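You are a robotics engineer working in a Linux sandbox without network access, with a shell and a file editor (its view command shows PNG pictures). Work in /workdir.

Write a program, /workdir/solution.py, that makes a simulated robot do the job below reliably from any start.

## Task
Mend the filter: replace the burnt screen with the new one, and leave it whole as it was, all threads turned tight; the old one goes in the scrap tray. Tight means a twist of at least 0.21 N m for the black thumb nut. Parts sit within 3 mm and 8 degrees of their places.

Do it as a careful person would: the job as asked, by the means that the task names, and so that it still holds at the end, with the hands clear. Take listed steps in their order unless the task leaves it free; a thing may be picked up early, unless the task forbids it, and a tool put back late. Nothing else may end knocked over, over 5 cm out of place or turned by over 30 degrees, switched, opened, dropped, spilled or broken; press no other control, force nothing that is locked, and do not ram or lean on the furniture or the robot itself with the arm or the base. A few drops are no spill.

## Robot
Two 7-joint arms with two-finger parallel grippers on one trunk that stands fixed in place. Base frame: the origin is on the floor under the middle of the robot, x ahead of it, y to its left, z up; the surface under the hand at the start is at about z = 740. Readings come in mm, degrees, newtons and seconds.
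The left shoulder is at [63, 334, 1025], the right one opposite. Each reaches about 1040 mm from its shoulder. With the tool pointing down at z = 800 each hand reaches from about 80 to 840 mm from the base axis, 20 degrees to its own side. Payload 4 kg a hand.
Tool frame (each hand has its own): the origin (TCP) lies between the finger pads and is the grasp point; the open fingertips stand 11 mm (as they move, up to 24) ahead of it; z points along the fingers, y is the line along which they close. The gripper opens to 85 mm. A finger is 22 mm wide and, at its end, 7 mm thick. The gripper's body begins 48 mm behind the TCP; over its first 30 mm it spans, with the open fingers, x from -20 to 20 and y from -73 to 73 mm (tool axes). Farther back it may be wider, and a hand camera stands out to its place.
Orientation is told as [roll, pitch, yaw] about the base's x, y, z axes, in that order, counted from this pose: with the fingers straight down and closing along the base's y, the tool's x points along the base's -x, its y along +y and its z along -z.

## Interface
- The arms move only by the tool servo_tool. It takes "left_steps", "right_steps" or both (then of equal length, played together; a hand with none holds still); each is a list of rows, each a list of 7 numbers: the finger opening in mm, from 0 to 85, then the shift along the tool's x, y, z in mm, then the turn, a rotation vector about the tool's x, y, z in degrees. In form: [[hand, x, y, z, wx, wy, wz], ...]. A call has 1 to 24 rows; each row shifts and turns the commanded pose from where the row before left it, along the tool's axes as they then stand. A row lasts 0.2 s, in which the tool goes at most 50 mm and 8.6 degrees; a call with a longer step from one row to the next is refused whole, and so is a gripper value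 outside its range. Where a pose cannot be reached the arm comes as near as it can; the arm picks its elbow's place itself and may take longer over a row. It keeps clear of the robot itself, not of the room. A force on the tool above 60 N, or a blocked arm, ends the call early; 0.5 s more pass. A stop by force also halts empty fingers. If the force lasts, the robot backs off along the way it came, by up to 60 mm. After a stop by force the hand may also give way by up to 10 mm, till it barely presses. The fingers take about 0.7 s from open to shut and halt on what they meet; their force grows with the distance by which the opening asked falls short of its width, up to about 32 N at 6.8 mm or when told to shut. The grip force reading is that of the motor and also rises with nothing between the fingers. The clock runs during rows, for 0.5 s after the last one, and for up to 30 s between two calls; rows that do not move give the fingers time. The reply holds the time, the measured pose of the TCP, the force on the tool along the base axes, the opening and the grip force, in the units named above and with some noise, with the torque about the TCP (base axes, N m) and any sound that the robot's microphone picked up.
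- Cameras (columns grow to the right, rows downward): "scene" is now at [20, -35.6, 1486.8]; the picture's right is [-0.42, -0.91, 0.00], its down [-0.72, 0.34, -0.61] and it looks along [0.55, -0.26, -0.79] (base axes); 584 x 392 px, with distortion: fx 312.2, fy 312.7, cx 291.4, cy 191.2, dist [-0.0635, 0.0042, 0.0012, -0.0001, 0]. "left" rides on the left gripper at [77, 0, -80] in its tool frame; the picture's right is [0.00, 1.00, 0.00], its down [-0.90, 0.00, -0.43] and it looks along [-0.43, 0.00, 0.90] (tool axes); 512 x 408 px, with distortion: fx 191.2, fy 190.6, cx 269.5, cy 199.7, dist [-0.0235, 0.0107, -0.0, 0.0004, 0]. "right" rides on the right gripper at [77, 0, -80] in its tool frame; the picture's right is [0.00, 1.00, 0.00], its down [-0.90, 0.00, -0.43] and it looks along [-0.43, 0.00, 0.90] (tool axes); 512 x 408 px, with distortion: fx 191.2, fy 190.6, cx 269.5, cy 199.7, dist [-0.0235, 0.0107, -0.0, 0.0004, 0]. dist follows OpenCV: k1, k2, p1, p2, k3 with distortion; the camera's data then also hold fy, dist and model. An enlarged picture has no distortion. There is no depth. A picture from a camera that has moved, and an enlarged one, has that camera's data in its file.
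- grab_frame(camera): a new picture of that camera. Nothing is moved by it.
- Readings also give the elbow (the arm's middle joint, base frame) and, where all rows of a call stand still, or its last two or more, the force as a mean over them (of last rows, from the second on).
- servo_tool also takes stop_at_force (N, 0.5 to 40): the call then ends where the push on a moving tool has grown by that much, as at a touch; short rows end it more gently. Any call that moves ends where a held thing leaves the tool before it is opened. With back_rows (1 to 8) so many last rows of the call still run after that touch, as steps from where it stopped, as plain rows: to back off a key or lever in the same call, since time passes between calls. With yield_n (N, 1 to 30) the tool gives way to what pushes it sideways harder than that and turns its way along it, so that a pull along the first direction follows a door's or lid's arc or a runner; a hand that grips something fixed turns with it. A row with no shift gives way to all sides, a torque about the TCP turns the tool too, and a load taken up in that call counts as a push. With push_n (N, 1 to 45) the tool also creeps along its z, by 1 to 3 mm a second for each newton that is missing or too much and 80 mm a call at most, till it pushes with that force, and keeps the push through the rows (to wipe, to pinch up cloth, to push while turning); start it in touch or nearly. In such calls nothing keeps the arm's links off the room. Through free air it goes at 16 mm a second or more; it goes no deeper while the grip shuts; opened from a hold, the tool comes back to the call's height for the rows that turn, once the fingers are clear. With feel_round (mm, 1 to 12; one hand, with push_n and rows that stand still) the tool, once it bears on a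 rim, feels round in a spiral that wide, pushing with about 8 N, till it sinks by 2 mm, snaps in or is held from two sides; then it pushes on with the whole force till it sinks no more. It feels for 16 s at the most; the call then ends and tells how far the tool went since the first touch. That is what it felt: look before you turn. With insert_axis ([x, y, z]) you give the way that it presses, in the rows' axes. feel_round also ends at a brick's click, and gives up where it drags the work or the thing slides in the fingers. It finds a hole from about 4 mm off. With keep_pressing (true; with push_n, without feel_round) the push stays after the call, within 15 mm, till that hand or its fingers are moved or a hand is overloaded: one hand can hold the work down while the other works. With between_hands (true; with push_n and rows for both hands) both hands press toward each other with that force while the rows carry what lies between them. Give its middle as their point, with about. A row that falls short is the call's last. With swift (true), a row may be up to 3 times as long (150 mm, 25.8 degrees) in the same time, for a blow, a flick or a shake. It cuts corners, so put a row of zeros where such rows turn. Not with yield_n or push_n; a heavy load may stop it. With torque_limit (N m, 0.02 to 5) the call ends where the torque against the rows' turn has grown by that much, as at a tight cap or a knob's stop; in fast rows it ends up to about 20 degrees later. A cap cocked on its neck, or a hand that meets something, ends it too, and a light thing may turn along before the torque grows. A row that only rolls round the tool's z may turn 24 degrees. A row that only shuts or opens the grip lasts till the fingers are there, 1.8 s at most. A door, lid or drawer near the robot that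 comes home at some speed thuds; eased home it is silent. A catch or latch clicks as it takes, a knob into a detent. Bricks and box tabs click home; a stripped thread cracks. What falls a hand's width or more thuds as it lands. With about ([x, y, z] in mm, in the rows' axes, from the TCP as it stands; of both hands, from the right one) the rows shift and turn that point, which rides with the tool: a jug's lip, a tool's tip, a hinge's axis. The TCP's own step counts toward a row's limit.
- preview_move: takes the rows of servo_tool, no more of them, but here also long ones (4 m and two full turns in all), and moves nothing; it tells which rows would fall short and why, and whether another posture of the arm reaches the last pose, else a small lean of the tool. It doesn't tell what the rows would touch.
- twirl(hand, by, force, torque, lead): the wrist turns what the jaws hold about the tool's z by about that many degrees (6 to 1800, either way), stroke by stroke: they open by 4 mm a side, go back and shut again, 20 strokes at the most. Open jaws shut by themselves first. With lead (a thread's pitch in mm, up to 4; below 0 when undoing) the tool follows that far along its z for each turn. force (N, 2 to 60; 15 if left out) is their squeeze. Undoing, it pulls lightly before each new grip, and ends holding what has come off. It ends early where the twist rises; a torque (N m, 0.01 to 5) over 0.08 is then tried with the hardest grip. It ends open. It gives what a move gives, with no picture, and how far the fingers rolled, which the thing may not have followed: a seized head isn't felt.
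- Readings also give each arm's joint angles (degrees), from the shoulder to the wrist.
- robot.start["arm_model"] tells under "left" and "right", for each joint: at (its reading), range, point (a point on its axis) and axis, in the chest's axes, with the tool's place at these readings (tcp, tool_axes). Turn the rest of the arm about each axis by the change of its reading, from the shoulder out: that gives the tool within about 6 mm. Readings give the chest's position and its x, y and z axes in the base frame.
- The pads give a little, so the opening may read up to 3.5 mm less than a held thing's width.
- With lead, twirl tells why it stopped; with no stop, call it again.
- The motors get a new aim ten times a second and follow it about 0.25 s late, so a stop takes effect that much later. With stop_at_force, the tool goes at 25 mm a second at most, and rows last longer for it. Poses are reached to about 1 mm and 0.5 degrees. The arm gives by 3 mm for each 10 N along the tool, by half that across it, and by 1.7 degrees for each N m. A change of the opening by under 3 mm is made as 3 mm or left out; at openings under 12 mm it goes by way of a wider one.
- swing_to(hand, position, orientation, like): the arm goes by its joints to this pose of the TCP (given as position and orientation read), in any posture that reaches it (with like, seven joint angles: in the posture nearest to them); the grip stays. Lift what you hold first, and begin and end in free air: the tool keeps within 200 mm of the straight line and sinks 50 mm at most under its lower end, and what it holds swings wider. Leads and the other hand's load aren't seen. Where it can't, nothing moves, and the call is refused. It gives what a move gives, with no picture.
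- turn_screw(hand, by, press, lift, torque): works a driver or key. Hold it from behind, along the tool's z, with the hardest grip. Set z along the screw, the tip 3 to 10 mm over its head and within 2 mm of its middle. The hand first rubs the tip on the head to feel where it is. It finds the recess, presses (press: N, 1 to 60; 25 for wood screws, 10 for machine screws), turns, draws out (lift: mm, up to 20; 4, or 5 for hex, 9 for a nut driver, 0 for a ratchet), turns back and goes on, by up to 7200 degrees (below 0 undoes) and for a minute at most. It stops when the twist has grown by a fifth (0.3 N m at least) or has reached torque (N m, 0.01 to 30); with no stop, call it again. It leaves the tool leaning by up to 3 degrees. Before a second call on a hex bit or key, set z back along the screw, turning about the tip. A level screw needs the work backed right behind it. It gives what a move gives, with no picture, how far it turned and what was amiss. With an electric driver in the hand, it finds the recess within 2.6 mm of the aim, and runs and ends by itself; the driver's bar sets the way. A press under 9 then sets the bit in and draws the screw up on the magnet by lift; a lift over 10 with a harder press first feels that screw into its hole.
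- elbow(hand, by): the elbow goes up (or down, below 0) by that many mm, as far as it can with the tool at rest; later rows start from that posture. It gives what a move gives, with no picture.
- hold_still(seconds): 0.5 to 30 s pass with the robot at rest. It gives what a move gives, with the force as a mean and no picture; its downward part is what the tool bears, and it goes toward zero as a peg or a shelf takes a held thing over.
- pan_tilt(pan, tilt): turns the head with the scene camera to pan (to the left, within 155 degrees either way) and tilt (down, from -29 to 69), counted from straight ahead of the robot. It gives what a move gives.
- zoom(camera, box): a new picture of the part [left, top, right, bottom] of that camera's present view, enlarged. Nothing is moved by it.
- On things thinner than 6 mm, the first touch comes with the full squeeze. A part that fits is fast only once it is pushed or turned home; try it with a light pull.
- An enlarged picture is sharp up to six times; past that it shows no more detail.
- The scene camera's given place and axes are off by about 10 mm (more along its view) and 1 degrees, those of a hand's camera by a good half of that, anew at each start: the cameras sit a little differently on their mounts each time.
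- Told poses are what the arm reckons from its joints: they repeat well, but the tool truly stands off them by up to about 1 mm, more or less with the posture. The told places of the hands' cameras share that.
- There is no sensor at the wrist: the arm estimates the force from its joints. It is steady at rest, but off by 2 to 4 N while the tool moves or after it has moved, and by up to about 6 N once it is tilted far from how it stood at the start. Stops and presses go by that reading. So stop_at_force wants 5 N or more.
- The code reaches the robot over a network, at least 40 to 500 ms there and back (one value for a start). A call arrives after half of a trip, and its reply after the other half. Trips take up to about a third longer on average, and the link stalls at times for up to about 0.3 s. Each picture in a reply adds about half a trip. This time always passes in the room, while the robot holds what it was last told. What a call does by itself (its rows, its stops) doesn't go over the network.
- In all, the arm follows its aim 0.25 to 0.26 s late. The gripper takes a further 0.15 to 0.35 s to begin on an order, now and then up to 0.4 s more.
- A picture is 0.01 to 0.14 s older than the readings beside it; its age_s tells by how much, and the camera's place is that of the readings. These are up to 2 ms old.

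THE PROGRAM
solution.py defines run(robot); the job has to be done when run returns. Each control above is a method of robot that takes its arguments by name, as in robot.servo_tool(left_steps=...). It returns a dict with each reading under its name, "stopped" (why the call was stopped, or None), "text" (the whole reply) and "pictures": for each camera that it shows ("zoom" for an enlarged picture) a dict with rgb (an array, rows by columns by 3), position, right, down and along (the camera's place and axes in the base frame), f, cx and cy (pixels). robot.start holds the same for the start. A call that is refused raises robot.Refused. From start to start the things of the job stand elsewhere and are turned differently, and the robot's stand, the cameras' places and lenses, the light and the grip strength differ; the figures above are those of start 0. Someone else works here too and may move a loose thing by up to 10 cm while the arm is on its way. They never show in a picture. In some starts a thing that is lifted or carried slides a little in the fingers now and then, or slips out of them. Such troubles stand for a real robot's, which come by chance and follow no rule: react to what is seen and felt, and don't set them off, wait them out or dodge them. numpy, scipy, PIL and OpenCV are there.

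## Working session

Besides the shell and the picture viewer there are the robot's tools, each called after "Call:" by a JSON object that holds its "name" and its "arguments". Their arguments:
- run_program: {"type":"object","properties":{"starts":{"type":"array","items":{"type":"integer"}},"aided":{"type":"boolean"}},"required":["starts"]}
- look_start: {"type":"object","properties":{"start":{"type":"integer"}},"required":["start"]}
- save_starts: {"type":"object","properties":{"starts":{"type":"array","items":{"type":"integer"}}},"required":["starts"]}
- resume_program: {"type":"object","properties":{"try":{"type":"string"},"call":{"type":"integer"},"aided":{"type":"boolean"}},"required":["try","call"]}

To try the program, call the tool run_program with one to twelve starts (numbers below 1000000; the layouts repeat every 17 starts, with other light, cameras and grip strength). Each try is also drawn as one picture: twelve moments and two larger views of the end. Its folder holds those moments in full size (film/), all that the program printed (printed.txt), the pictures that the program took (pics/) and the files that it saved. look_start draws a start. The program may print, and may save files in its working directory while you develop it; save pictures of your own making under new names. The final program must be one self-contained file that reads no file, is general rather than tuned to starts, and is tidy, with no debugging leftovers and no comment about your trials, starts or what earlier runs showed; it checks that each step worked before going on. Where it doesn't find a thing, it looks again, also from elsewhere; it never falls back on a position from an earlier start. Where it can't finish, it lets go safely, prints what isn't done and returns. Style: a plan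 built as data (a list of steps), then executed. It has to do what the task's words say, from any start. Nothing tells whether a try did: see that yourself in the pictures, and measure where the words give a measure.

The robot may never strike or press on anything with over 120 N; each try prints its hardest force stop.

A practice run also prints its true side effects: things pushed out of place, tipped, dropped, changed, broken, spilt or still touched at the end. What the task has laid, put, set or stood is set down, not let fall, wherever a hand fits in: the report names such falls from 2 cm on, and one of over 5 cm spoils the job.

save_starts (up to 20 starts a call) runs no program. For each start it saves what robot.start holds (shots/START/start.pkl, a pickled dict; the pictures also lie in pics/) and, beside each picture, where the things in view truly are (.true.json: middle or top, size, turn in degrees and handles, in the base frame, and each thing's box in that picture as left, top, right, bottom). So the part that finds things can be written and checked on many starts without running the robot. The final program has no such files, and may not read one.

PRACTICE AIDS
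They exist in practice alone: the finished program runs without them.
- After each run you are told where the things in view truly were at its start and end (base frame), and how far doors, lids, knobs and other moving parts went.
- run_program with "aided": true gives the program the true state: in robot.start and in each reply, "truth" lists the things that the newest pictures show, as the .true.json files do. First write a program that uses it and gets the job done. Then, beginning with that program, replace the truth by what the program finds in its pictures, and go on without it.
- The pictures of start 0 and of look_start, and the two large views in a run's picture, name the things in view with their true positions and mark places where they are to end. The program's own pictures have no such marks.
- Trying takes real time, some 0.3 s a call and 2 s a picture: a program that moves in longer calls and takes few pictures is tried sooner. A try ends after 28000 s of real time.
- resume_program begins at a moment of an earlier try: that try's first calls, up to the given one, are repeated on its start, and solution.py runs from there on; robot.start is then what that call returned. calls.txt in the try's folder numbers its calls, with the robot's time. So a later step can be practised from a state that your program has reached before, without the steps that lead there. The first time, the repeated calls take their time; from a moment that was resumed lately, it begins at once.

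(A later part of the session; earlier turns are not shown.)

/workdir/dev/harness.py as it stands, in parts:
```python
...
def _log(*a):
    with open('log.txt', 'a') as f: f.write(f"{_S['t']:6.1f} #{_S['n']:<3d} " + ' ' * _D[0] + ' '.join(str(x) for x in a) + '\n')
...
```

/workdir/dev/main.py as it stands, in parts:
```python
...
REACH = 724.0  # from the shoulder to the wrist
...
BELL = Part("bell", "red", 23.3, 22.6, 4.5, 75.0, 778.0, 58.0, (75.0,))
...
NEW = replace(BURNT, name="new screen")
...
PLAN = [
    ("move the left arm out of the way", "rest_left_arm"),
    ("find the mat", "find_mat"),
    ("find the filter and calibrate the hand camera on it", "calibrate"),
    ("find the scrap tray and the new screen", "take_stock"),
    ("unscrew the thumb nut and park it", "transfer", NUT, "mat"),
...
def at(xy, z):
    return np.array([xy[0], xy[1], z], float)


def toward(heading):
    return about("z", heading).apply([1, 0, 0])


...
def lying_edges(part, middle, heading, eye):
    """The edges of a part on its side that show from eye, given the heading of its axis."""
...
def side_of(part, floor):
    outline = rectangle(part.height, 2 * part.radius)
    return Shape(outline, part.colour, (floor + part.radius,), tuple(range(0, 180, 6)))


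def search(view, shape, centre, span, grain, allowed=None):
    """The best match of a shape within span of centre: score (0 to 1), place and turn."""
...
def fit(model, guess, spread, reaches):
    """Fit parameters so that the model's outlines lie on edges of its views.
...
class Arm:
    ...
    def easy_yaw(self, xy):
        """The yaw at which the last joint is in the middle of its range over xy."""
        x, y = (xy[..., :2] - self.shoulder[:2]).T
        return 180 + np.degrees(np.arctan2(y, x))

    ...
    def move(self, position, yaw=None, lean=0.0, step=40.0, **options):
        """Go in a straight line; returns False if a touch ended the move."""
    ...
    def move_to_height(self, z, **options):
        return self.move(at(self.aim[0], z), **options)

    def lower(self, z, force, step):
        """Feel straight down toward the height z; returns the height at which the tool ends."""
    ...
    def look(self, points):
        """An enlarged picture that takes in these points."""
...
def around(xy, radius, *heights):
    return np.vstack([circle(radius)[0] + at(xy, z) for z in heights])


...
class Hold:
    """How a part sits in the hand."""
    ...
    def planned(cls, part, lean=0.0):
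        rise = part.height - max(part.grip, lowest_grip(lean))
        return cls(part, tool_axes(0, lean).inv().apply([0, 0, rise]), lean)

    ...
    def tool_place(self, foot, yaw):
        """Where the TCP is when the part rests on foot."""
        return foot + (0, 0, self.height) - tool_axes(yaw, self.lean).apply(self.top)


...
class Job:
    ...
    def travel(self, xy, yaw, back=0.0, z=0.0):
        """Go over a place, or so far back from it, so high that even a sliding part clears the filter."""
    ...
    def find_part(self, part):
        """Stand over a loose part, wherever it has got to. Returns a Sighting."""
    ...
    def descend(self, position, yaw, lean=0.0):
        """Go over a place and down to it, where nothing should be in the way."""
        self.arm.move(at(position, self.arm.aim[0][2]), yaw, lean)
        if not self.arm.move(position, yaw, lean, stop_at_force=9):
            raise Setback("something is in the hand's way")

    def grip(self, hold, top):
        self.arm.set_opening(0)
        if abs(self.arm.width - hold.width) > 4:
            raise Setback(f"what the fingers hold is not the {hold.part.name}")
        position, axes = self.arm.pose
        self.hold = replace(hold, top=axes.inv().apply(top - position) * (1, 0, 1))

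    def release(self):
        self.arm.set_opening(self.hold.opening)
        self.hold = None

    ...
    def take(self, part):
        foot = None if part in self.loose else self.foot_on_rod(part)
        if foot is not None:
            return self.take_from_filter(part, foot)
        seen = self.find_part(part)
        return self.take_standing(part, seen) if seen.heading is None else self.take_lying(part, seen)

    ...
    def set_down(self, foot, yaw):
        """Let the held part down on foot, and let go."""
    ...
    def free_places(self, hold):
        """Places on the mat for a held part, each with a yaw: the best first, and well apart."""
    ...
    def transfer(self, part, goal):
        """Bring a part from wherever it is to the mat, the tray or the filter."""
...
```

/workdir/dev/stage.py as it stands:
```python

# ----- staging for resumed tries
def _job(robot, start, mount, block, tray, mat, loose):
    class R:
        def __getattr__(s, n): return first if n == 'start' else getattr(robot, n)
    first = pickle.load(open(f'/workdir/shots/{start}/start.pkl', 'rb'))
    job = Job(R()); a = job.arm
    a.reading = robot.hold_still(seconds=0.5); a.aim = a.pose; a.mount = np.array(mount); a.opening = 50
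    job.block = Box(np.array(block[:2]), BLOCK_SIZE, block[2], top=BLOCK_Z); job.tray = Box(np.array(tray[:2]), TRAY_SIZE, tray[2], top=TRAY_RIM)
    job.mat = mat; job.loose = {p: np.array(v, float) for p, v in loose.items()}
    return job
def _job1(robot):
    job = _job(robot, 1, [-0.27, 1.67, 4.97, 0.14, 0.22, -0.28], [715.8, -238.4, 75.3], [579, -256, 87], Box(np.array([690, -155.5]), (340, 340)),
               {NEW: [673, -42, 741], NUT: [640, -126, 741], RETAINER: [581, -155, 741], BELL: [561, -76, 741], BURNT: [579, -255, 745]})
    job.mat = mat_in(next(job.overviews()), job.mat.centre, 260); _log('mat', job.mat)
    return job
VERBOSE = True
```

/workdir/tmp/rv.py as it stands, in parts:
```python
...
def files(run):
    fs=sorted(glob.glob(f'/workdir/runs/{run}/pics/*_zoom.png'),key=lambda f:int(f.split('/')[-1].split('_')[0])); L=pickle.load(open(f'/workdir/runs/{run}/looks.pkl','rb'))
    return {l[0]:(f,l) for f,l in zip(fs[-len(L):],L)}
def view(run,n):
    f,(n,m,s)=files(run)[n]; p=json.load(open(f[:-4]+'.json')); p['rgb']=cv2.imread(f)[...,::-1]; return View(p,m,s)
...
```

Call:
{"name": "resume_program", "arguments": {"try": "020_start1", "call": 282, "aided": true}}

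```text
start 1: the program ran to its end; ended at 826 s after 120 calls; force stops 0; side effects: none; picture: runs/021_start1/film.png
truly, at the start (base frame, mm): glue filter base middle [716.0, -238.0, 804.0], turned -105.0 degrees; new screen middle [673.0, -42.0, 766.0], turned -82.0 degrees; filter bell middle [716.0, -238.0, 815.0], turned -105.0 degrees; black thumb nut middle [716.0, -238.0, 862.0], turned -105.0 degrees; scrap tray top [579.0, -256.0, 745.0], turned -93.0 degrees; yellow port cap middle [535.0, -375.0, 749.0], turned -90.0 degrees; yellow port cap middle [535.0, -430.0, 749.0], turned -90.0 degrees; yellow port cap middle [590.0, -375.0, 749.0], turned -90.0 degrees; yellow port cap middle [590.0, -430.0, 749.0], turned -90.0 degrees; scrap tray middle [579.0, -256.0, 756.0], turned -93.0 degrees; tub middle [590.0, 170.0, 765.0], turned -90.0 degrees; glue manifold middle [715.0, -405.0, 763.0], turned 180.0 degrees; towel middle [806.0, 153.0, 758.0], its own corners [[789.0, 156.0, 741.0], [780.0, 84.0, 743.0], [758.0, 94.0, 749.0], [826.0, 267.0, 741.0]], 24% lying open
truly, at the end (base frame, mm): glue filter base middle [716.0, -238.0, 804.0], turned -105.0 degrees; new screen middle [722.0, -69.0, 756.0], turned 2.0 degrees; screen retainer middle [716.0, -238.0, 790.0], turned -95.0 degrees; filter bell middle [561.0, -76.0, 778.0], turned -98.0 degrees; black thumb nut middle [640.0, -126.0, 750.0], turned -128.0 degrees; burnt screen middle [579.0, -255.0, 770.0], turned -68.0 degrees; scrap tray top [579.0, -256.0, 745.0], turned -93.0 degrees; scrap tray middle [579.0, -256.0, 756.0], turned -93.0 degrees; glue manifold middle [715.0, -405.0, 763.0], turned 180.0 degrees; yellow port cap middle [590.0, -375.0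, 749.0], turned -90.0 degrees; yellow port cap middle [535.0, -375.0, 749.0], turned -90.0 degrees; yellow port cap middle [590.0, -430.0, 749.0], turned -90.0 degrees; yellow port cap middle [535.0, -430.0, 749.0], turned -90.0 degrees; test record slip middle [525.0, 440.0, 881.0], its own corners [[475.0, 474.0, 880.0], [475.0, 406.0, 881.0], [575.0, 406.0, 880.0], [575.0, 474.0, 880.0]], 100% lying open; test record slip middle [529.0, 512.0, 881.0], its own corners [[479.0, 546.0, 880.0], [479.0, 478.0, 880.0], [579.0, 478.0, 880.0], [579.0, 546.0, 880.0]], 100% lying open; rubber stamp middle [640.0, 455.0, 918.0], turned -90.0 degrees
Traceback (most recent call last):
  File "solution.py", line 1143, in run
    try: _run(_Proxy(robot))
         ~~~~^^^^^^^^^^^^^^^
  File "solution.py", line 1167, in _run
    job.transfer(RETAINER, 'filter')
    ~~~~~~~~~~~~^^^^^^^^^^^^^^^^^^^^
  File "solution.py", line 1097, in w
    try: r = fn(*a, **k)
             ~~^^^^^^^^^
  File "solution.py", line 1008, in transfer
    raise Trouble(f"the {part.name} could not be brought to the {goal}")
<run_path>.Trouble: the screen retainer could not be brought to the filter
```

```bash
cd /workdir && sed 's/servo_tool {}//; s/F \[[^]]*\] w [0-9.]*//; s/  */ /g; s/j \[.*E \[/E[/' runs/021_start1/log.txt | grep -v "< search\|< fit\|sight\|> release\|> put_on" | grep -v "^ *[0-9.]* #[0-9]* \. \[[0-9., -]* \(90[345]\|94[345]\|10[34].\)\.[0-9]\] \[-\?0.., -\?0" | cut -c1-250 | sed -n '1,50p'; head -3 runs/021_start1/calls.txt; sed -n '280,286p' runs/021_start1/calls.txt
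```

```text
 678.3 #1 . hold_still {'seconds': 0.5} [719.4, -238.9, 965.2] [-3.8, 1.2, -171.4] E[404.0, -295.0, 1264.9] 
 680.1 #3 T base [716.0, -238.0, 804.0] yaw -105.0 tilt 0 foot 741.0 | new [722.0, -69.0, 756.0] yaw 2.0 tilt 90 foot 735.0 | ring [581.0, -155.0, 746.0] yaw -38.0 tilt 0 foot 741.0 | bell [561.0, -76.0, 778.0] yaw -98.0 tilt 0 foot 741.0 | nut [640.
 680.1 #3 mat Box(centre=array([ 690., -154.]), size=(np.float64(354.0), np.float64(357.0)), turn=0.0, radius=0.0, top=741.0)
 680.1 #3 > transfer screen retainer, filter
 680.1 #3 > find_part screen retainer
 682.6 #5 < find_part -> seen[ 580.32 -154.99 741. ]/None
 682.6 #5 > take_standing screen retainer, seen[ 580.32 -154.99 741. ]/None
 690.4 #8 . servo_tool {'stop_at_force': 9} [579.9, -154.5, 788.2] [-0.1, 0.0, -120.1] E[366.0, -257.1, 1304.1] 
 691.5 #10 . [580.1, -154.5, 788.5] [-0.1, 0.1, -120.1] E[366.0, -257.1, 1304.1] 
 693.1 #11 . servo_tool {'stop_at_force': 9} [580.8, -155.0, 766.6] [-0.1, 0.1, -120.1] E[376.1, -255.0, 1292.1] 
 693.1 #11 > grip hold(screen retainer,[ 0. 0. 14.5],0.0,None), [ 580.35 -154.97 750.88]
 695.0 #12 . [580.7, -154.8, 766.8] [-0.1, 0.1, -120.1] E[376.1, -255.2, 1293.1] 
 695.0 #12 < hold [-0.35 -0. 15.92]
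 695.0 #12 > find_rod 
 695.0 #12 > find_filter 
 699.2 #15 T ring [672.0, -245.0, 885.0] yaw -89.0 tilt 0 foot 880.0 HELD [ 0.4 -0.47 20.6 ]
 699.2 #16 T ring [672.0, -245.0, 886.0] yaw -89.0 tilt 0 foot 880.0 HELD [ 0.4 -0.47 19.6 ]
 699.2 #16 < tip [ 715.12 -238.39] vs block [-0.06 -0.17]
 700.7 #17 > check_hold 
 700.7 #18 T ring [715.0, -239.0, 886.0] yaw -90.0 tilt 0 foot 880.0 HELD [ 0.01 0.38 19.8 ]
 700.7 #18 < hold True [-0.51 -0.21 15.59] -0.01
 702.9 #20 . servo_tool {'stop_at_force': 9} [716.0, -238.6, 902.9] [0.1, 0.1, -171.7] E[407.0, -278.8, 1257.0] 
 703.9 #21 . [715.9, -238.6, 902.8] [0.1, 0.1, -171.7] E[406.9, -279.1, 1258.1] 
 704.8 #22 . servo_tool {'stop_at_force': 9} [715.1, -238.1, 897.7] [0.1, 0.1, -171.7] E[407.0, -279.2, 1257.0] 
 704.8 #22 > slide_down 860.59
 709.2 #23 . servo_tool {'stop_at_force': 10} [715.7, -238.0, 850.1] [0.1, 0.0, -171.7] E[414.8, -277.1, 1244.2] 
 709.2 #23 < slide_down -> True
 710.4 #24 . [715.6, -238.1, 850.2] [0.0, -0.2, -171.7] E[415.9, -277.1, 1243.1] 
 710.4 #24 > arrived screen retainer, filter
 710.4 #24 > foot_on_rod screen retainer
 710.4 #24 > find_filter 
 713.0 #27 T ring [716.0, -238.0, 790.0] yaw -95.0 tilt 0 foot 784.0
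 714.3 #29 < arrived -> False
 714.3 #29 > foot_on_rod screen retainer
 714.3 #29 > find_filter 
 717.0 #33 > find_part screen retainer
 718.3 #35 < find_part -> seen[ 715.07 -237.94 778. ]/None
 718.3 #35 > take_standing screen retainer, seen[ 715.07 -237.94 778. ]/None
 724.6 #38 . servo_tool {'stop_at_force': 9} [714.8, -237.2, 824.8] [0.1, 0.1, -165.0] E[420.0, -276.0, 1236.0] 
 724.6 #39 ! take_standing Setback the screen retainer is not where it was
 724.6 #39 > recover screen retainer
 725.5 #40 . [715.0, -237.2, 825.3] [0.1, 0.1, -165.0] E[419.9, -275.9, 1236.8] 
 725.5 #40 > find_part screen retainer
 728.3 #43 < find_part -> seen[ 715. -237.93 778. ]/None
 728.3 #43 > take_standing screen retainer, seen[ 715. -237.93 778. ]/None
 734.6 #46 . servo_tool {'stop_at_force': 9} [714.9, -238.2, 824.4] [-0.1, 0.0, -165.0] E[419.9, -278.0, 1235.9] 
 734.6 #47 ! take_standing Setback the screen retainer is not where it was
 734.6 #47 > recover screen retainer
 735.5 #48 . [715.1, -238.2, 824.7] [-0.1, 0.0, -165.0] E[419.9, -278.0, 1235.9] 
 735.5 #48 > find_part screen retainer
1 3.3 s servo_tool
2 3.3 s grab_frame
3 8.8 s servo_tool
280 675.8 s zoom
281 677.1 s servo_tool
282 677.2 s zoom
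283 678.3 s hold_still
284 680.1 s servo_tool
285 680.1 s zoom
286 682.6 s servo_tool
```

```bash
cd /workdir && cat > dev/t3.py <<'EOF'
def _run(robot):
    job = Job(robot)
    for _, m, *args in PLAN[:5]:
        getattr(job, m)(*args)
    job.take(BELL)
    a = job.arm
    foot, yaw = next(job.free_places(replace(Hold.planned(BELL), lean=62.0)))
    xy = foot[:2]
    job.travel(xy, yaw); a.move(at(xy, 960), yaw, 62); a.move(at(xy, 830)); a.lower(760, 6, 1.5); job.release(); a.move_to_height(900)
    job.loose[BELL] = at(xy + 50 * toward(yaw + 180)[:2], 741)
    _log('#### toppled')
    job.transfer(BELL, 'filter')
    _S['truth'].clear(); job.arm.look(around(job.block.centre, 80, 780))
EOF
cat dev/main.py dev/harness.py dev/stage.py dev/t3.py > solution.py
```

```text
(no output)
```

Call:
{"name": "run_program", "arguments": {"starts": [2,3,14], "aided": true}}

```text
start 2: the program ran to its end; ended at 486 s after 191 calls; force stops 0; side effects: none; picture: runs/022_start2/film.png
truly, at the start (base frame, mm): glue filter base middle [473.0, -80.0, 804.0], turned -100.0 degrees; new screen middle [608.0, -38.0, 766.0], turned -98.0 degrees; filter bell middle [473.0, -80.0, 815.0], turned -100.0 degrees; black thumb nut middle [473.0, -80.0, 862.0], turned -100.0 degrees; scrap tray top [513.0, -237.0, 745.0], turned -76.0 degrees; yellow port cap middle [435.0, -375.0, 749.0], turned -90.0 degrees; yellow port cap middle [490.0, -375.0, 749.0], turned -90.0 degrees; scrap tray middle [513.0, -237.0, 756.0], turned -76.0 degrees; yellow port cap middle [435.0, -430.0, 749.0], turned -90.0 degrees; yellow port cap middle [490.0, -430.0, 749.0], turned -90.0 degrees; glue manifold middle [615.0, -405.0, 763.0], turned 180.0 degrees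; tub middle [490.0, 170.0, 765.0], turned -90.0 degrees; test record slip middle [425.0, 440.0, 881.0], its own corners [[375.0, 474.0, 880.0], [375.0, 406.0, 881.0], [475.0, 406.0, 880.0], [475.0, 474.0, 880.0]], 100% lying open; rubber stamp middle [540.0, 455.0, 918.0], turned -90.0 degrees; towel middle [706.0, 154.0, 758.0], its own corners [[689.0, 156.0, 741.0], [680.0, 84.0, 743.0], [658.0, 94.0, 749.0], [726.0, 268.0, 741.0]], 24% lying open
truly, at the end (base frame, mm): glue filter base middle [473.0, -80.0, 804.0], turned -100.0 degrees; new screen middle [608.0, -38.0, 766.0], turned -98.0 degrees; filter bell middle [473.0, -80.0, 815.0], turned -92.0 degrees; black thumb nut middle [601.0, -125.0, 750.0], turned 153.0 degrees; scrap tray top [513.0, -237.0, 745.0], turned -76.0 degrees; scrap tray middle [513.0, -237.0, 756.0], turned -76.0 degrees; test record slip middle [425.0, 440.0, 881.0], its own corners [[375.0, 474.0, 880.0], [375.0, 406.0, 881.0], [475.0, 406.0, 880.0], [475.0, 474.0, 880.0]], 100% lying open; rubber stamp middle [540.0, 455.0, 918.0], turned -90.0 degrees; tub middle [490.0, 170.0, 765.0], turned -90.0 degrees; test record slip middle [429.0, 512.0, 881.0], its own corners [[379.0, 546.0, 880.0], [379.0, 478.0, 880.0], [479.0, 478.0, 880.0], [479.0, 546.0, 880.0]], 100% lying open; yellow port cap middle [490.0, -375.0, 749.0], turned -90.0 degrees; yellow port cap middle [435.0, -375.0, 749.0], turned -90.0 degrees; test record slip middle [425.0, 584.0, 881.0], its own corners [[375.0, 618.0, 880.0], [375.0, 550.0, 880.0], [475.0, 550.0, 880.0], [475.0, 618.0, 880.0]], 100% lying open; ink pad middle [535.0, 555.0, 886.0], turned -88.0 degrees; towel middle [706.0, 154.0, 758.0], its own corners [[689.0, 156.0, 741.0], [680.0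, 84.0, 743.0], [658.0, 94.0, 749.0], [726.0, 268.0, 741.0]], 24% lying open; yellow port cap middle [490.0, -430.0, 749.0], turned -90.0 degrees
truly, parts that move: bronze bush slides from 0 (shut) to 10 (open) mm: 0 at the start, 0 to 0 on the way, 0 at the end

start 3: the program ran to its end; ended at 471 s after 169 calls; force stops 0; side effects: none; picture: runs/022_start3/film.png
truly, at the start (base frame, mm): glue filter base middle [557.0, -119.0, 804.0], turned -137.0 degrees; new screen middle [472.0, 20.0, 766.0], turned -95.0 degrees; filter bell middle [557.0, -119.0, 815.0], turned -137.0 degrees; black thumb nut middle [557.0, -119.0, 862.0], turned -137.0 degrees; scrap tray top [402.0, -197.0, 745.0], turned -79.0 degrees; tub middle [390.0, 220.0, 765.0], turned -90.0 degrees; glue manifold middle [515.0, -355.0, 763.0], turned 180.0 degrees; towel middle [606.0, 203.0, 758.0], its own corners [[589.0, 206.0, 741.0], [580.0, 134.0, 743.0], [558.0, 144.0, 749.0], [626.0, 317.0, 741.0]], 24% lying open; yellow port cap middle [390.0, -380.0, 749.0], turned -90.0 degrees; yellow port cap middle [390.0, -325.0, 749.0], turned -90.0 degrees; yellow port cap middle [335.0, -380.0, 749.0], turned -90.0 degrees; yellow port cap middle [335.0, -325.0, 749.0], turned -90.0 degrees; scrap tray middle [402.0, -197.0, 756.0], turned -79.0 degrees; leaflet middle [797.0, -18.0, 873.0], turned -89.0 degrees; rubber stamp middle [440.0, 505.0, 918.0], turned -90.0 degrees; test record slip middle [325.0, 490.0, 881.0], its own corners [[275.0, 524.0, 880.0], [275.0, 456.0, 881.0], [375.0, 456.0, 880.0], [375.0, 524.0, 880.0]], 100% lying open
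truly, at the end (base frame, mm): glue filter base middle [557.0, -119.0, 804.0], turned -137.0 degrees; new screen middle [472.0, 20.0, 766.0], turned -95.0 degrees; screen retainer middle [556.0, -119.0, 840.0], turned -137.0 degrees; filter bell middle [556.0, -120.0, 816.0], turned -26.0 degrees; black thumb nut middle [631.0, -195.0, 750.0], turned 41.0 degrees; scrap tray top [402.0, -197.0, 745.0], turned -79.0 degrees; scrap tray middle [402.0, -197.0, 756.0], turned -79.0 degrees; leaflet middle [797.0, -18.0, 873.0], turned -89.0 degrees; glue manifold middle [515.0, -355.0, 763.0], turned 180.0 degrees; rubber stamp middle [440.0, 505.0, 918.0], turned -90.0 degrees; test record slip middle [325.0, 490.0, 881.0], its own corners [[275.0, 524.0, 880.0], [275.0, 456.0, 881.0], [375.0, 456.0, 880.0], [375.0, 524.0, 880.0]], 100% lying open; yellow port cap middle [390.0, -325.0, 749.0], turned -90.0 degrees; yellow port cap middle [335.0, -325.0, 749.0], turned -90.0 degrees; yellow port cap middle [390.0, -380.0, 749.0], turned -90.0 degrees; test record slip middle [329.0, 562.0, 881.0], its own corners [[279.0, 596.0, 880.0], [279.0, 528.0, 880.0], [379.0, 528.0, 880.0], [379.0, 596.0, 880.0]], 100% lying open; towel middle [606.0, 203.0, 758.0], its own corners [[589.0, 206.0, 741.0], [580.0, 134.0, 743.0], [558.0, 144.0, 749.0], [626.0, 317.0, 741.0]], 24% lying open
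truly, parts that move: bronze bush slides from 0 (shut) to 10 (open) mm: 0 at the start, 0 to 0 on the way, 0 at the end; press lever turns from 0 (shut) to 105 (open) degrees: -0 at the start, -0 to -0 on the way, -0 at the end

start 14: the program ran to its end; ended at 456 s after 158 calls; force stops 0; side effects: none; picture: runs/022_start14/film.png
truly, at the start (base frame, mm): glue filter base middle [627.0, -260.0, 804.0], turned -114.0 degrees; new screen middle [499.0, -75.0, 766.0], turned -85.0 degrees; filter bell middle [627.0, -260.0, 815.0], turned -114.0 degrees; black thumb nut middle [627.0, -260.0, 862.0], turned -114.0 degrees; scrap tray top [457.0, -253.0, 745.0], turned -114.0 degrees; yellow port cap middle [440.0, -425.0, 749.0], turned -90.0 degrees; yellow port cap middle [440.0, -480.0, 749.0], turned -90.0 degrees; yellow port cap middle [385.0, -425.0, 749.0], turned -90.0 degrees; yellow port cap middle [385.0, -480.0, 749.0], turned -90.0 degrees; glue manifold middle [565.0, -455.0, 763.0], turned 180.0 degrees; scrap tray middle [457.0, -253.0, 756.0], turned -114.0 degrees; tub middle [440.0, 120.0, 765.0], turned -90.0 degrees
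truly, at the end (base frame, mm): glue filter base middle [627.0, -260.0, 804.0], turned -114.0 degrees; new screen middle [499.0, -75.0, 766.0], turned -85.0 degrees; filter bell middle [627.0, -260.0, 815.0], turned 65.0 degrees; black thumb nut middle [570.0, -135.0, 750.0], turned 93.0 degrees; scrap tray top [457.0, -253.0, 745.0], turned -114.0 degrees; scrap tray middle [457.0, -253.0, 756.0], turned -114.0 degrees; rubber stamp middle [490.0, 405.0, 918.0], turned -90.0 degrees; glue manifold middle [565.0, -455.0, 763.0], turned 180.0 degrees; test record slip middle [375.0, 390.0, 881.0], its own corners [[325.0, 424.0, 880.0], [325.0, 356.0, 881.0], [425.0, 356.0, 880.0], [425.0, 424.0, 880.0]], 100% lying open; test record slip middle [379.0, 462.0, 881.0], its own corners [[329.0, 496.0, 880.0], [329.0, 428.0, 880.0], [429.0, 428.0, 880.0], [429.0, 496.0, 880.0]], 100% lying open; yellow port cap middle [440.0, -425.0, 749.0], turned -90.0 degrees; ink pad middle [485.0, 505.0, 886.0], turned -88.0 degrees; test record slip middle [375.0, 534.0, 881.0], its own corners [[325.0, 568.0, 880.0], [325.0, 500.0, 880.0], [425.0, 500.0, 880.0], [425.0, 568.0, 880.0]], 100% lying open; bronze bush middle [590.0, 485.0, 912.0], slid to 0.0 (shut 0.0, open 10.0); yellow port cap middle [440.0, -480.0, 749.0], turned -90.0 degrees; yellow port cap middle [385.0, -425.0, 749.0], turned -90.0 degrees
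truly, parts that move: bronze bush slides from 0 (shut) to 10 (open) mm: 0 at the start, 0 to 0 on the way, 0 at the end; press ram slides from 0 (shut) to 26 (open) mm: 0 at the start, 0 to 0 on the way, 0 at the end
```

```bash
cd /workdir && for s in 2 3 14; do echo == $s; awk '/#### toppled/{f=1} f' runs/022_start$s/log.txt | sed 's/servo_tool {}//; s/F \[[^]]*\] w [0-9.]*//; s/  */ /g; s/j \[.*E \[/E[/' | grep "T \|take_\|< find_part\|< hold\|set_down\|! \|TOUCH" | grep -v "! put_on_mat" | cut -c1-140 | head -32; done
```

```text
== 2
 316.3 #92 T bell [682.0, -157.0, 765.0] yaw -75.0 tilt 90 foot 741.0
 321.1 #98 T old [473.0, -80.0, 809.0] yaw -100.0 tilt 0 foot 784.0
 331.0 #106 < find_part -> seen[ 682.27 -155.46 741. ]/194.7132926841459
 331.0 #106 > take_lying bell, seen[ 682.27 -155.46 741. ]/194.7132926841459
 343.4 #110 ! grip Setback the fingers are empty
 343.4 #110 ! take_lying Setback the fingers are empty
 350.1 #114 T bell [680.0, -212.0, 764.0] yaw 151.0 tilt 90 foot 731.0
 364.6 #128 < find_part -> seen[ 680.54 -211.25 741. ]/240.89421312204357
 364.6 #128 > take_lying bell, seen[ 680.54 -211.25 741. ]/240.89421312204357
 375.8 #132 < hold [ -0.01 -0. -20.2 ]
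 382.6 #135 T bell [639.0, -176.0, 966.0] yaw 30.0 tilt 90 foot 934.0 HELD [0.25 0.39 3.5 ]
 382.6 #135 > set_down [ 661. -214. 741.], 120.00
 395.7 #139 . servo_tool {'stop_at_force': 6} [661.3, -213.8, 767.3] [-0.1, 0.2, 119.9] E[405.1, -258.8, 1255.0] TOUCH 
 398.4 #141 ! put_on_filter Setback the bell needs a new grip
 401.8 #145 T bell [660.0, -215.0, 764.0] yaw 30.0 tilt 90 foot 731.0
 401.8 #145 < find_part -> seen[ 660.62 -214.1 741. ]/119.73258969716522
 401.8 #145 > take_lying bell, seen[ 660.62 -214.1 741. ]/119.73258969716522
 416.7 #149 < hold [14.56 -0. -0.92]
 426.1 #153 T bell [619.0, -148.0, 956.0] yaw -164.0 tilt 68 foot 912.0 HELD [-19.36 0.32 13.63]
 426.1 #153 > set_down [ 651. -204. 741.], 120.00
 428.7 #155 T bell [651.0, -204.0, 945.0] yaw 176.0 tilt 0 foot 907.0 HELD [-20.55 0.78 13.7 ]
 428.7 #155 < hold True [14.46 -0.25 -0.88] 68.03
 439.3 #158 . servo_tool {'stop_at_force': 6} [648.6, -200.4, 803.2] [-0.5, 68.0, 119.5] E[291.9, -0.0, 1145.2] TOUCH 
 441.8 #160 ! put_on_filter Setback the bell needs a new grip
 447.6 #165 T bell [651.0, -205.0, 778.0] yaw 176.0 tilt 0 foot 741.0
 447.6 #165 < find_part -> seen[ 650.52 -204.16 741. ]/None
 447.6 #165 > take_standing bell, seen[ 650.52 -204.16 741. ]/None
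 458.5 #172 < hold [ -0.09 -0. -17.35]
 463.8 #175 T bell [435.0, -103.0, 950.0] yaw -92.0 tilt 1 foot 912.0 HELD [ 0.08 0.67 20.1 ]
 463.8 #176 T bell [435.0, -103.0, 950.0] yaw -92.0 tilt 1 foot 912.0 HELD [ 0.08 0.67 20.1 ]
 465.1 #178 T bell [473.0, -80.0, 949.0] yaw -92.0 tilt 0 foot 912.0 HELD [-0.64 0.55 20.5 ]
 465.1 #178 < hold True [ 0. -0.1 -17.01] 0.02
== 3
 328.0 #92 T bell [630.0, 8.0, 765.0] yaw 105.0 tilt 90 foot 741.0
 336.5 #100 T old [557.0, -119.0, 809.0] yaw -137.0 tilt 0 foot 784.0
 342.2 #106 < find_part -> seen[629.12 9.07 741. ]/195.03838912611218
 342.2 #106 > take_lying bell, seen[629.12 9.07 741. ]/195.03838912611218
 353.1 #110 < hold [ -0.09 0. -19.6 ]
 358.8 #113 T bell [338.0, -35.0, 966.0] yaw 75.0 tilt 90 foot 943.0 HELD [1.36 0.47 3.7 ]
 358.8 #113 > set_down [380.5 -44.5 741. ], 165.00
 372.5 #117 . servo_tool {'stop_at_force': 6} [380.8, -44.4, 767.8] [-0.1, 0.1, 165.1] E[266.1, -156.0, 1348.0] TOUCH 
 375.3 #119 ! put_on_filter Setback the bell needs a new grip
 379.2 #123 T bell [381.0, -46.0, 765.0] yaw 75.0 tilt 90 foot 739.0
 379.2 #123 < find_part -> seen[381.03 -46.01 741. ]/165.43746304153498
 379.2 #123 > take_lying bell, seen[381.03 -46.01 741. ]/165.43746304153498
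 394.8 #127 < hold [14.37 0. -0.15]
 404.1 #131 T bell [556.0, 25.0, 957.0] yaw -12.0 tilt 68 foot 919.0 HELD [-19.4 0.63 12.8 ]
 404.1 #131 > set_down [620.5 25.5 741. ], 180.00
 407.1 #133 T bell [621.0, 25.0, 947.0] yaw -5.0 tilt 0 foot 909.0 HELD [-20.05 0.56 13.66]
 407.1 #133 < hold True [14.18 -0.04 -0.11] 68.02
 418.6 #136 . servo_tool {'stop_at_force': 6} [615.8, 25.0, 801.7] [-0.5, 68.1, 179.4] E[38.0, 90.0, 1017.0] TOUCH 
 421.3 #138 ! put_on_filter Setback the bell needs a new grip
 429.5 #143 T bell [621.0, 25.0, 778.0] yaw -5.0 tilt 0 foot 741.0
 429.5 #143 < find_part -> seen[620.31 25.66 741. ]/None
 429.5 #143 > take_standing bell, seen[620.31 25.66 741. ]/None
 442.2 #150 < hold [ -0.1 -0. -17.21]
 446.9 #153 T bell [515.0, -137.0, 949.0] yaw -26.0 tilt 0 foot 912.0 HELD [-0.26 1.09 21.1 ]
 446.9 #154 T bell [515.0, -137.0, 949.0] yaw -26.0 tilt 0 foot 912.0 HELD [-0.26 1.09 21.1 ]
 448.7 #156 T bell [556.0, -119.0, 949.0] yaw -26.0 tilt 0 foot 911.0 HELD [-0.57 0.33 20.2 ]
 448.7 #156 < hold True [ -0.13 -0.09 -17.33] 0.02
 464.4 #162 . servo_tool {'stop_at_force': 10} [556.5, -118.9, 836.1] [-0.1, 0.0, -156.1] E[338.8, -251.2, 1330.0] TOUCH 
 468.6 #166 T bell [556.0, -120.0, 816.0] yaw -26.0 tilt 0 foot 778.0
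 470.3 #169 T base [557.0, -119.0, 804.0] yaw -137.0 tilt 0 foot 741.0 | new [472.0, 20.0, 766.0] yaw -95.0 tilt 0 foot 741.0 | ring [556.0,
== 14
 326.5 #91 T bell [668.0, -105.0, 765.0] yaw -74.0 tilt 90 foot 732.0
 329.7 #95 < find_part -> seen[ 668.84 -104.56 741. ]/196.0843260119314
 329.7 #95 > take_lying bell, seen[ 668.84 -104.56 741. ]/196.0843260119314
 340.7 #99 < hold [ 0.15 0. -19.9 ]
 346.3 #102 T bell [382.0, -93.0, 966.0] yaw -120.0 tilt 90 foot 934.0 HELD [-0.25 0.14 4.1 ]
 346.3 #102 > set_down [ 421.5 -115. 741. ], 150.00
 359.8 #106 . servo_tool {'stop_at_force': 6} [421.9, -114.5, 767.8] [0.0, 0.0, 149.9] E[291.0, -198.2, 1350.7] TOUCH 
 362.5 #108 ! put_on_filter Setback the bell needs a new grip
 366.4 #112 T bell [422.0, -115.0, 765.0] yaw -120.0 tilt 90 foot 732.0
 366.4 #112 < find_part -> seen[ 421.82 -114.73 741. ]/150.10315305279633
 366.4 #112 > take_lying bell, seen[ 421.82 -114.73 741. ]/150.10315305279633
 381.5 #116 < hold [14.01 -0. -1.08]
 390.7 #120 T bell [609.0, -98.0, 958.0] yaw 61.0 tilt 68 foot 913.0 HELD [-20.04 -0.22 12.5 ]
 390.7 #120 > set_down [ 671.5 -115. 741. ], 165.00
 393.8 #122 T bell [672.0, -115.0, 947.0] yaw 41.0 tilt 0 foot 909.0 HELD [-20.56 0.07 12.69]
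 393.8 #122 < hold True [14.61 0.31 -1.26] 68.03
 405.1 #125 . servo_tool {'stop_at_force': 6} [668.1, -113.6, 802.3] [-0.1, 68.2, 164.9] E[121.1, 86.0, 1020.0] TOUCH 
 408.1 #127 ! put_on_filter Setback the bell needs a new grip
 416.0 #132 T bell [673.0, -115.0, 778.0] yaw 41.0 tilt 0 foot 741.0
 416.0 #132 < find_part -> seen[ 672.9 -114.65 741. ]/None
 416.0 #132 > take_standing bell, seen[ 672.9 -114.65 741. ]/None
 428.0 #139 < hold [ 0.08 -0. -17.09]
 432.4 #142 T bell [582.0, -265.0, 950.0] yaw 64.0 tilt 0 foot 912.0 HELD [-0.6 -0.18 20.5 ] | old [627.0, -260.0, 809.0] yaw -114.0 tilt 0 
 432.4 #143 T bell [583.0, -265.0, 950.0] yaw 64.0 tilt 0 foot 912.0 HELD [ 0.4 -0.06 20.5 ]
 434.1 #145 T bell [627.0, -260.0, 949.0] yaw 64.0 tilt 0 foot 911.0 HELD [-0.52 0.03 20.3 ]
 434.1 #145 < hold True [ 0.12 0.07 -17.54] -0.0
 449.8 #151 . servo_tool {'stop_at_force': 10} [627.0, -259.7, 836.1] [0.0, 0.1, -172.7] E[367.0, -322.2, 1312.0] TOUCH 
 453.8 #155 T bell [627.0, -260.0, 815.0] yaw 65.0 tilt 0 foot 778.0
 455.3 #158 T base [627.0, -260.0, 804.0] yaw -114.0 tilt 0 foot 741.0 | new [499.0, -75.0, 766.0] yaw -85.0 tilt 0 foot 741.0 | bell [627.0
```

```bash
cd /workdir && cat > dev/t4.py <<'EOF'
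def _run(robot):
    global REACH
    job = Job(robot)
    for _, m, *args in PLAN[:4]:
        getattr(job, m)(*args)
    a = job.arm
    seen = job.find_part(NEW)
    hold = Hold.planned(NEW, 30); yaw = a.easy_yaw(seen.place) - 10
    a.opening = hold.opening; job.travel(seen.place, yaw); job.descend(hold.tool_place(seen.place, yaw), yaw, 30); job.grip(hold, seen.place + (0, 0, 50))
    old = seen.place.copy()
    foot = at(a.shoulder + FAR * toward(a.easy_yaw(old) - 180 - 2), 741); yaw = a.easy_yaw(foot)
    job.travel(old, yaw); a.move(at(old, 945), yaw, 30); job.set_down(foot, yaw)
    job.travel(job.block.centre, 180)
    job.loose[NEW] = old
    _log('#### far', foot)
    job.transfer(NEW, 'mat')
    _S['truth'].clear(); job.arm.look(around(job.block.centre, 80, 780))
FAR = 790
EOF
cat dev/main.py dev/harness.py dev/stage.py dev/t4.py > solution.py; cat tmp/rv.py | head -30
```

```text
import sys,glob,json,pickle,cv2,numpy as np
sys.path.insert(0,'/workdir/dev'); from main import *
np.set_printoptions(precision=2,suppress=True,linewidth=200)
def files(run):
    fs=sorted(glob.glob(f'/workdir/runs/{run}/pics/*_zoom.png'),key=lambda f:int(f.split('/')[-1].split('_')[0])); L=pickle.load(open(f'/workdir/runs/{run}/looks.pkl','rb'))
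    return {l[0]:(f,l) for f,l in zip(fs[-len(L):],L)}
def view(run,n):
    f,(n,m,s)=files(run)[n]; p=json.load(open(f[:-4]+'.json')); p['rgb']=cv2.imread(f)[...,::-1]; return View(p,m,s)
def draw(v,*outs,sc=1):
    im=cv2.resize(np.clip(v.rgb,0,255).astype(np.uint8),None,fx=sc,fy=sc,interpolation=cv2.INTER_CUBIC)
    for o,c in zip(outs,[(0,255,255),(255,0,255),(255,255,0)]):
        for p in v.project(o[0]): cv2.circle(im,tuple(int(round(((x+.5)*sc-.5)*8)) for x in p),9,c,-1,cv2.LINE_AA,3)
    return im
def mont(ims,n,out='/workdir/tmp/m.png',sc=1):
    H=max(i.shape[0] for i in ims); W=max(i.shape[1] for i in ims)
    P=[cv2.copyMakeBorder(i,0,H-i.shape[0],0,W-i.shape[1],0) for i in ims]
    while len(P)%n: P.append(P[0]*0)
    cv2.imwrite(out,cv2.resize(np.vstack([np.hstack(P[k:k+n]) for k in range(0,len(P),n)]),None,fx=sc,fy=sc,interpolation=cv2.INTER_AREA)[...,::-1])
if __name__=='__main__':
    ims=[]
    for a in sys.argv[2:]:
        if 'start' in a: run=a; continue
        im=draw(view(run,int(a))); cv2.putText(im,f'{run} {a}',(4,16),0,.55,(255,255,0),1); ims.append(im)
    mont(ims,4,sc=float(sys.argv[1]))
```

Call:
{"name": "run_program", "arguments": {"starts": [1], "aided": true}}

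```text
start 1: the program ran to its end; ended at 125 s after 85 calls; force stops 0; side effects: none; picture: runs/023_start1/film.png
truly, at the start (base frame, mm): glue filter base middle [716.0, -238.0, 804.0], turned -105.0 degrees; new screen middle [673.0, -42.0, 766.0], turned -82.0 degrees; filter bell middle [716.0, -238.0, 815.0], turned -105.0 degrees; black thumb nut middle [716.0, -238.0, 862.0], turned -105.0 degrees; scrap tray top [579.0, -256.0, 745.0], turned -93.0 degrees; yellow port cap middle [535.0, -375.0, 749.0], turned -90.0 degrees; yellow port cap middle [535.0, -430.0, 749.0], turned -90.0 degrees; yellow port cap middle [590.0, -375.0, 749.0], turned -90.0 degrees; yellow port cap middle [590.0, -430.0, 749.0], turned -90.0 degrees; scrap tray middle [579.0, -256.0, 756.0], turned -93.0 degrees; tub middle [590.0, 170.0, 765.0], turned -90.0 degrees; glue manifold middle [715.0, -405.0, 763.0], turned 180.0 degrees; towel middle [806.0, 153.0, 758.0], its own corners [[789.0, 156.0, 741.0], [780.0, 84.0, 743.0], [758.0, 94.0, 749.0], [826.0, 267.0, 741.0]], 24% lying open
truly, at the end (base frame, mm): glue filter base middle [716.0, -238.0, 804.0], turned -105.0 degrees; new screen middle [642.0, -126.0, 766.0], turned -90.0 degrees; filter bell middle [716.0, -238.0, 815.0], turned -105.0 degrees; black thumb nut middle [716.0, -238.0, 862.0], turned -105.0 degrees; scrap tray top [579.0, -256.0, 745.0], turned -93.0 degrees; scrap tray middle [579.0, -256.0, 756.0], turned -93.0 degrees; yellow port cap middle [590.0, -375.0, 749.0], turned -90.0 degrees; yellow port cap middle [535.0, -375.0, 749.0], turned -90.0 degrees; test record slip middle [525.0, 440.0, 881.0], its own corners [[475.0, 474.0, 880.0], [475.0,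 406.0, 881.0], [575.0, 406.0, 880.0], [575.0, 474.0, 880.0]], 100% lying open; glue manifold middle [715.0, -405.0, 763.0], turned 180.0 degrees; yellow port cap middle [590.0, -430.0, 749.0], turned -90.0 degrees; test record slip middle [529.0, 512.0, 881.0], its own corners [[479.0, 546.0, 880.0], [479.0, 478.0, 880.0], [579.0, 478.0, 880.0], [579.0, 546.0, 880.0]], 100% lying open; yellow port cap middle [535.0, -430.0, 749.0], turned -90.0 degrees; tub middle [590.0, 170.0, 765.0], turned -90.0 degrees; rubber stamp middle [640.0, 455.0, 918.0], turned -90.0 degrees; test record slip middle [525.0, 584.0, 881.0], its own corners [[475.0, 618.0, 880.0], [475.0, 550.0, 880.0], [575.0, 550.0, 880.0], [575.0, 618.0, 880.0]], 100% lying open
```

```bash
cd /workdir && awk '/#### far/{f=1} f' runs/023_start1/log.txt | sed 's/servo_tool {}//; s/F \[[^]]*\] w [0-9.]*//; s/  */ /g; s/j \[.*E \[/E[/' | grep -v "< search\|< fit" | cut -c1-130 | head -50
cat > tmp/fp.py <<'EOF'
import sys; sys.path.insert(0,'/workdir/tmp')
from rv import *
import re,main
from multiprocessing import Pool
def one(run):
    out=[]
    log=open(f'/workdir/runs/{run}/log.txt').read()
    F=files(run)
    for n in F:
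        v=view(run,n)
        if v.eye[2]>1060 or v.rgb.shape[1]/v.focal[0]<0.5: continue
        d=v.axes[:,2]; c=v.eye+d*(760-v.eye[2])/d[2]
        if n%3: continue
        for dx,dy in ((-40,-40),(-40,40),(40,-40),(40,40)):
            place=at(c[:2]+(dx,dy),741)
            for part in (NEW,):
                score, middle, turn = search(v, side_of(part, place[2]), place, 35, 1.0)
                if score<0.4: continue
                pose, share = fit(lambda p: [(v, lying_edges(part, at(p, middle[2]), p[2], v.eye))],[*middle[:2], turn], [3, 3, 5], (2, 1.5, 1))
                out.append((round(min(score,share),2),round(score,2),round(share,2),run,n,pose.round().tolist()))
    return out
runs=[r.split('/')[-1] for r in sorted(glob.glob('/workdir/runs/011_*'))]
res=sorted(sum(Pool(2).map(one,runs),[]),reverse=True)
print(len(res)); [print(r) for r in res[:25]]
EOF
time python tmp/fp.py
```

```text
 78.8 #52 #### far [787.52 -18.44 741. ]
 78.8 #52 > transfer new screen, mat
 78.8 #52 > find_part new screen
 78.8 #52 > sight new screen, [673.24 -42.52]
 81.0 #53 . [634.1, -64.5, 905.4] [0.0, 0.1, -150.3] E[342.1, -156.9, 1285.9] 
 81.0 #54 T new [788.0, -18.0, 766.0] yaw -74.0 tilt 0 foot 741.0
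 82.5 #55 . [673.2, -42.4, 904.3] [0.0, 0.0, -149.9] E[379.0, -152.1, 1234.0] 
 83.8 #57 . [633.9, -64.3, 905.5] [0.1, 0.1, -149.8] E[342.0, -158.9, 1286.0] 
 86.0 #59 . [676.4, -155.3, 1040.8] [0.0, 0.1, -179.7] E[376.2, -216.9, 1278.9] 
 86.0 #60 > sight new screen, [787.5 -19.5]
 88.6 #61 . [713.9, -78.7, 903.9] [-0.2, 0.0, -120.0] E[419.1, -182.1, 1188.1] 
 88.6 #62 < sight -> seen[788.08 -18.6 741. ]/None
 88.6 #62 < find_part -> seen[788.08 -18.6 741. ]/None
 88.6 #62 > take_standing new screen, seen[788.08 -18.6 741. ]/None
 90.3 #63 . [704.1, -55.4, 905.4] [0.0, -0.1, -150.1] E[413.1, -167.1, 1187.0] 
 91.7 #64 . [779.6, -22.9, 904.4] [0.2, 14.7, -150.0] E[416.0, -167.9, 1179.9] 
 95.6 #65 . servo_tool {'stop_at_force': 9} [788.3, -18.3, 827.0] [-0.2, 15.0, -150.0] E[423.0, -161.1, 1154.0] 
 96.8 #67 . [788.4, -18.3, 827.5] [-0.2, 15.0, -150.1] E[423.0, -161.1, 1154.0] 
 99.1 #68 . servo_tool {'stop_at_force': 9} [787.9, -18.2, 787.0] [0.1, 15.2, -150.0] E[423.9, -155.1, 1143.7] 
 99.1 #68 > grip hold(new screen,[ 1.04 0. -3.86],15.0,None), [787.95 -18.48 790.1 ]
 100.5 #69 . [787.9, -18.3, 787.1] [0.2, 15.2, -150.0] E[423.9, -155.1, 1143.7] 
 100.5 #69 < hold [ 0.74 0. -2.9 ]
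 100.5 #69 > put_on_mat 
 102.8 #70 . [769.4, -26.3, 944.6] [0.2, 15.2, -150.0] E[405.1, -173.0, 1208.1] 
 103.9 #71 . [692.0, -60.0, 944.6] [0.1, -0.1, -150.1] E[400.0, -168.9, 1213.0] 
 105.8 #72 . [597.4, -136.9, 945.0] [0.0, 0.1, -164.8] E[297.8, -184.0, 1340.1] 
 105.8 #73 T new [593.0, -138.0, 925.0] yaw -89.0 tilt 15 foot 896.0 HELD [-4.57 -0.09 19.99]
 105.8 #73 > set_down [ 641.5 -125.5 741. ], 195.00
 107.1 #74 . [641.4, -125.2, 945.6] [-0.2, 14.9, -165.3] E[275.0, -190.0, 1357.9] 
 107.1 #74 > check_hold 
 107.1 #75 T new [642.0, -125.0, 924.0] yaw -90.0 tilt 1 foot 899.0 HELD [-4.94 0.03 21.04]
 107.1 #75 < hold True [ 0.54 -0.05 -2.53] 15.0
 108.4 #76 . [641.4, -125.4, 945.2] [-0.2, 14.8, -165.3] E[275.0, -190.0, 1357.9] 
 115.2 #77 . servo_tool {'stop_at_force': 9} [642.2, -126.0, 795.9] [0.0, 15.0, -165.0] E[331.2, -170.0, 1304.0] 
 117.8 #78 . servo_tool {'stop_at_force': 6} [642.3, -126.0, 787.2] [0.0, 15.0, -165.0] E[335.1, -169.1, 1299.9] TOUCH 
 117.8 #78 > release 
 119.0 #79 . [642.3, -126.0, 787.1] [0.0, 15.0, -165.0] E[335.1, -169.1, 1299.9] 
 120.2 #80 . [641.6, -125.5, 826.2] [0.0, 15.0, -165.0] E[318.1, -174.0, 1318.1] 
 120.2 #80 > arrived new screen, mat
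 120.2 #80 > find_part new screen
 120.2 #80 > sight new screen, [ 641.5 -125.5]
 121.8 #81 . [641.9, -125.8, 904.6] [0.0, 15.0, -165.0] E[287.8, -185.9, 1348.0] 
 123.0 #82 . [641.9, -125.6, 905.0] [0.2, 0.2, -164.8] E[346.0, -191.0, 1301.0] 
 124.2 #83 . [597.8, -136.7, 905.9] [0.1, 0.4, -164.8] E[310.9, -197.8, 1335.0] 
 124.2 #84 T new [642.0, -126.0, 766.0] yaw -90.0 tilt 0 foot 741.0
 124.2 #84 < sight -> seen[ 641.56 -125.73 741. ]/None
 124.2 #84 < find_part -> seen[ 641.56 -125.73 741. ]/None
 124.2 #84 < arrived -> True
 124.2 #85 T base [716.0, -238.0, 804.0] yaw -105.0 tilt 0 foot 741.0 | new [642.0, -126.0, 766.0] yaw -90.0 tilt 0 foot 741.0 | b
 124.2 #85 real 192.9346685409546
169
(np.float32(0.72), np.float32(0.72), np.float32(0.92), '011_start1', 165, [681.0, -139.0, 94.0])
(np.float32(0.52), np.float32(0.57), np.float32(0.52), '011_start6', 12, [625.0, -131.0, 161.0])
(np.float32(0.51), np.float32(0.62), np.float32(0.51), '011_start3', 12, [586.0, -97.0, 133.0])
(np.float32(0.51), np.float32(0.51), np.float32(0.52), '011_start3', 147, [560.0, -83.0, 43.0])
(np.float32(0.5), np.float32(0.57), np.float32(0.5), '011_start10', 159, [663.0, -123.0, 134.0])
(np.float32(0.49), np.float32(0.59), np.float32(0.49), '011_start6', 105, [596.0, -211.0, 161.0])
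(np.float32(0.49), np.float32(0.59), np.float32(0.49), '011_start16', 12, [693.0, -12.0, 147.0])
(np.float32(0.49), np.float32(0.49), np.float32(0.54), '011_start3', 87, [560.0, -83.0, 43.0])
(np.float32(0.48), np.float32(0.48), np.float32(0.51), '011_start26', 144, [656.0, -94.0, 149.0])
(np.float32(0.47), np.float32(0.59), np.float32(0.47), '011_start16', 141, [633.0, -54.0, 56.0])
(np.float32(0.47), np.float32(0.53), np.float32(0.47), '011_start15', 12, [718.0, -171.0, 35.0])
(np.float32(0.47), np.float32(0.47), np.float32(0.5), '011_start13', 105, [615.0, -99.0, 176.0])
(np.float32(0.46), np.float32(0.54), np.float32(0.46), '011_start15', 144, [692.0, -179.0, 123.0])
(np.float32(0.46), np.float32(0.48), np.float32(0.46), '011_start3', 147, [531.0, -155.0, 134.0])
(np.float32(0.45), np.float32(0.53), np.float32(0.45), '011_start7', 12, [706.0, -308.0, 28.0])
(np.float32(0.44), np.float32(0.6), np.float32(0.44), '011_start15', 12, [701.0, -183.0, 33.0])
(np.float32(0.43), np.float32(0.6), np.float32(0.43), '011_start6', 174, [591.0, -166.0, 174.0])
(np.float32(0.43), np.float32(0.46), np.float32(0.43), '011_start16', 105, [663.0, -82.0, 57.0])
(np.float32(0.43), np.float32(0.43), np.float32(0.52), '011_start17', 108, [594.0, -255.0, 145.0])
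(np.float32(0.42), np.float32(0.51), np.float32(0.42), '011_start22', 144, [654.0, -199.0, 107.0])
(np.float32(0.42), np.float32(0.47), np.float32(0.42), '011_start26', 84, [669.0, -93.0, 59.0])
(np.float32(0.42), np.float32(0.45), np.float32(0.42), '011_start16', 144, [573.0, -92.0, 23.0])
(np.float32(0.42), np.float32(0.42), np.float32(0.53), '011_start6', 12, [599.0, -211.0, 161.0])
(np.float32(0.42), np.float32(0.42), np.float32(0.49), '011_start22', 12, [688.0, -197.0, 14.0])
(np.float32(0.42), np.float32(0.42), np.float32(0.47), '011_start13', 69, [607.0, -183.0, 176.0])
real	0m19.074s
user	0m31.244s
sys	0m0.818s
```

```bash
cd /workdir && for r in 018_start1 019_start1 020_start1 022_start2 022_start3 022_start14; do echo $r; grep -B1 "(3, 3, 5), (2, 1.50, 1)" runs/$r/log.txt | grep -v "^--" | paste - - | sed -E 's/.*35, 1.00 -> \(([0-9.]+), .*-> \((\[[^]]*\]), ([0-9.]+)\)/\1 \3 \2/' | awk '$1>0.4' | sort -k2,2nr | awk '{printf "%s/%s ", $1,$2} END{print ""}'; done
```

```text
018_start1
0.63/0.75 
019_start1
0.73/0.87 0.73/0.85 0.72/0.81 0.73/0.81 0.72/0.79 0.74/0.78 0.73/0.76 0.63/0.74 
020_start1
0.62/0.95 0.61/0.84 0.62/0.73 0.63/0.72 0.66/0.72 0.66/0.69 
022_start2
0.78/1.00 0.80/1.00 0.82/0.96 0.59/0.39 0.61/0.36 0.59/0.34 0.49/0.04 0.41/0.02 
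022_start3
0.72/1.00 0.74/0.93 0.45/0.71 0.61/0.59 0.49/0.54 0.49/0.52 0.46/0.31 0.48/0.30 
022_start14
0.77/1.00 0.79/1.00 0.59/0.70 0.63/0.48 0.45/0.34 0.66/0.31 
```

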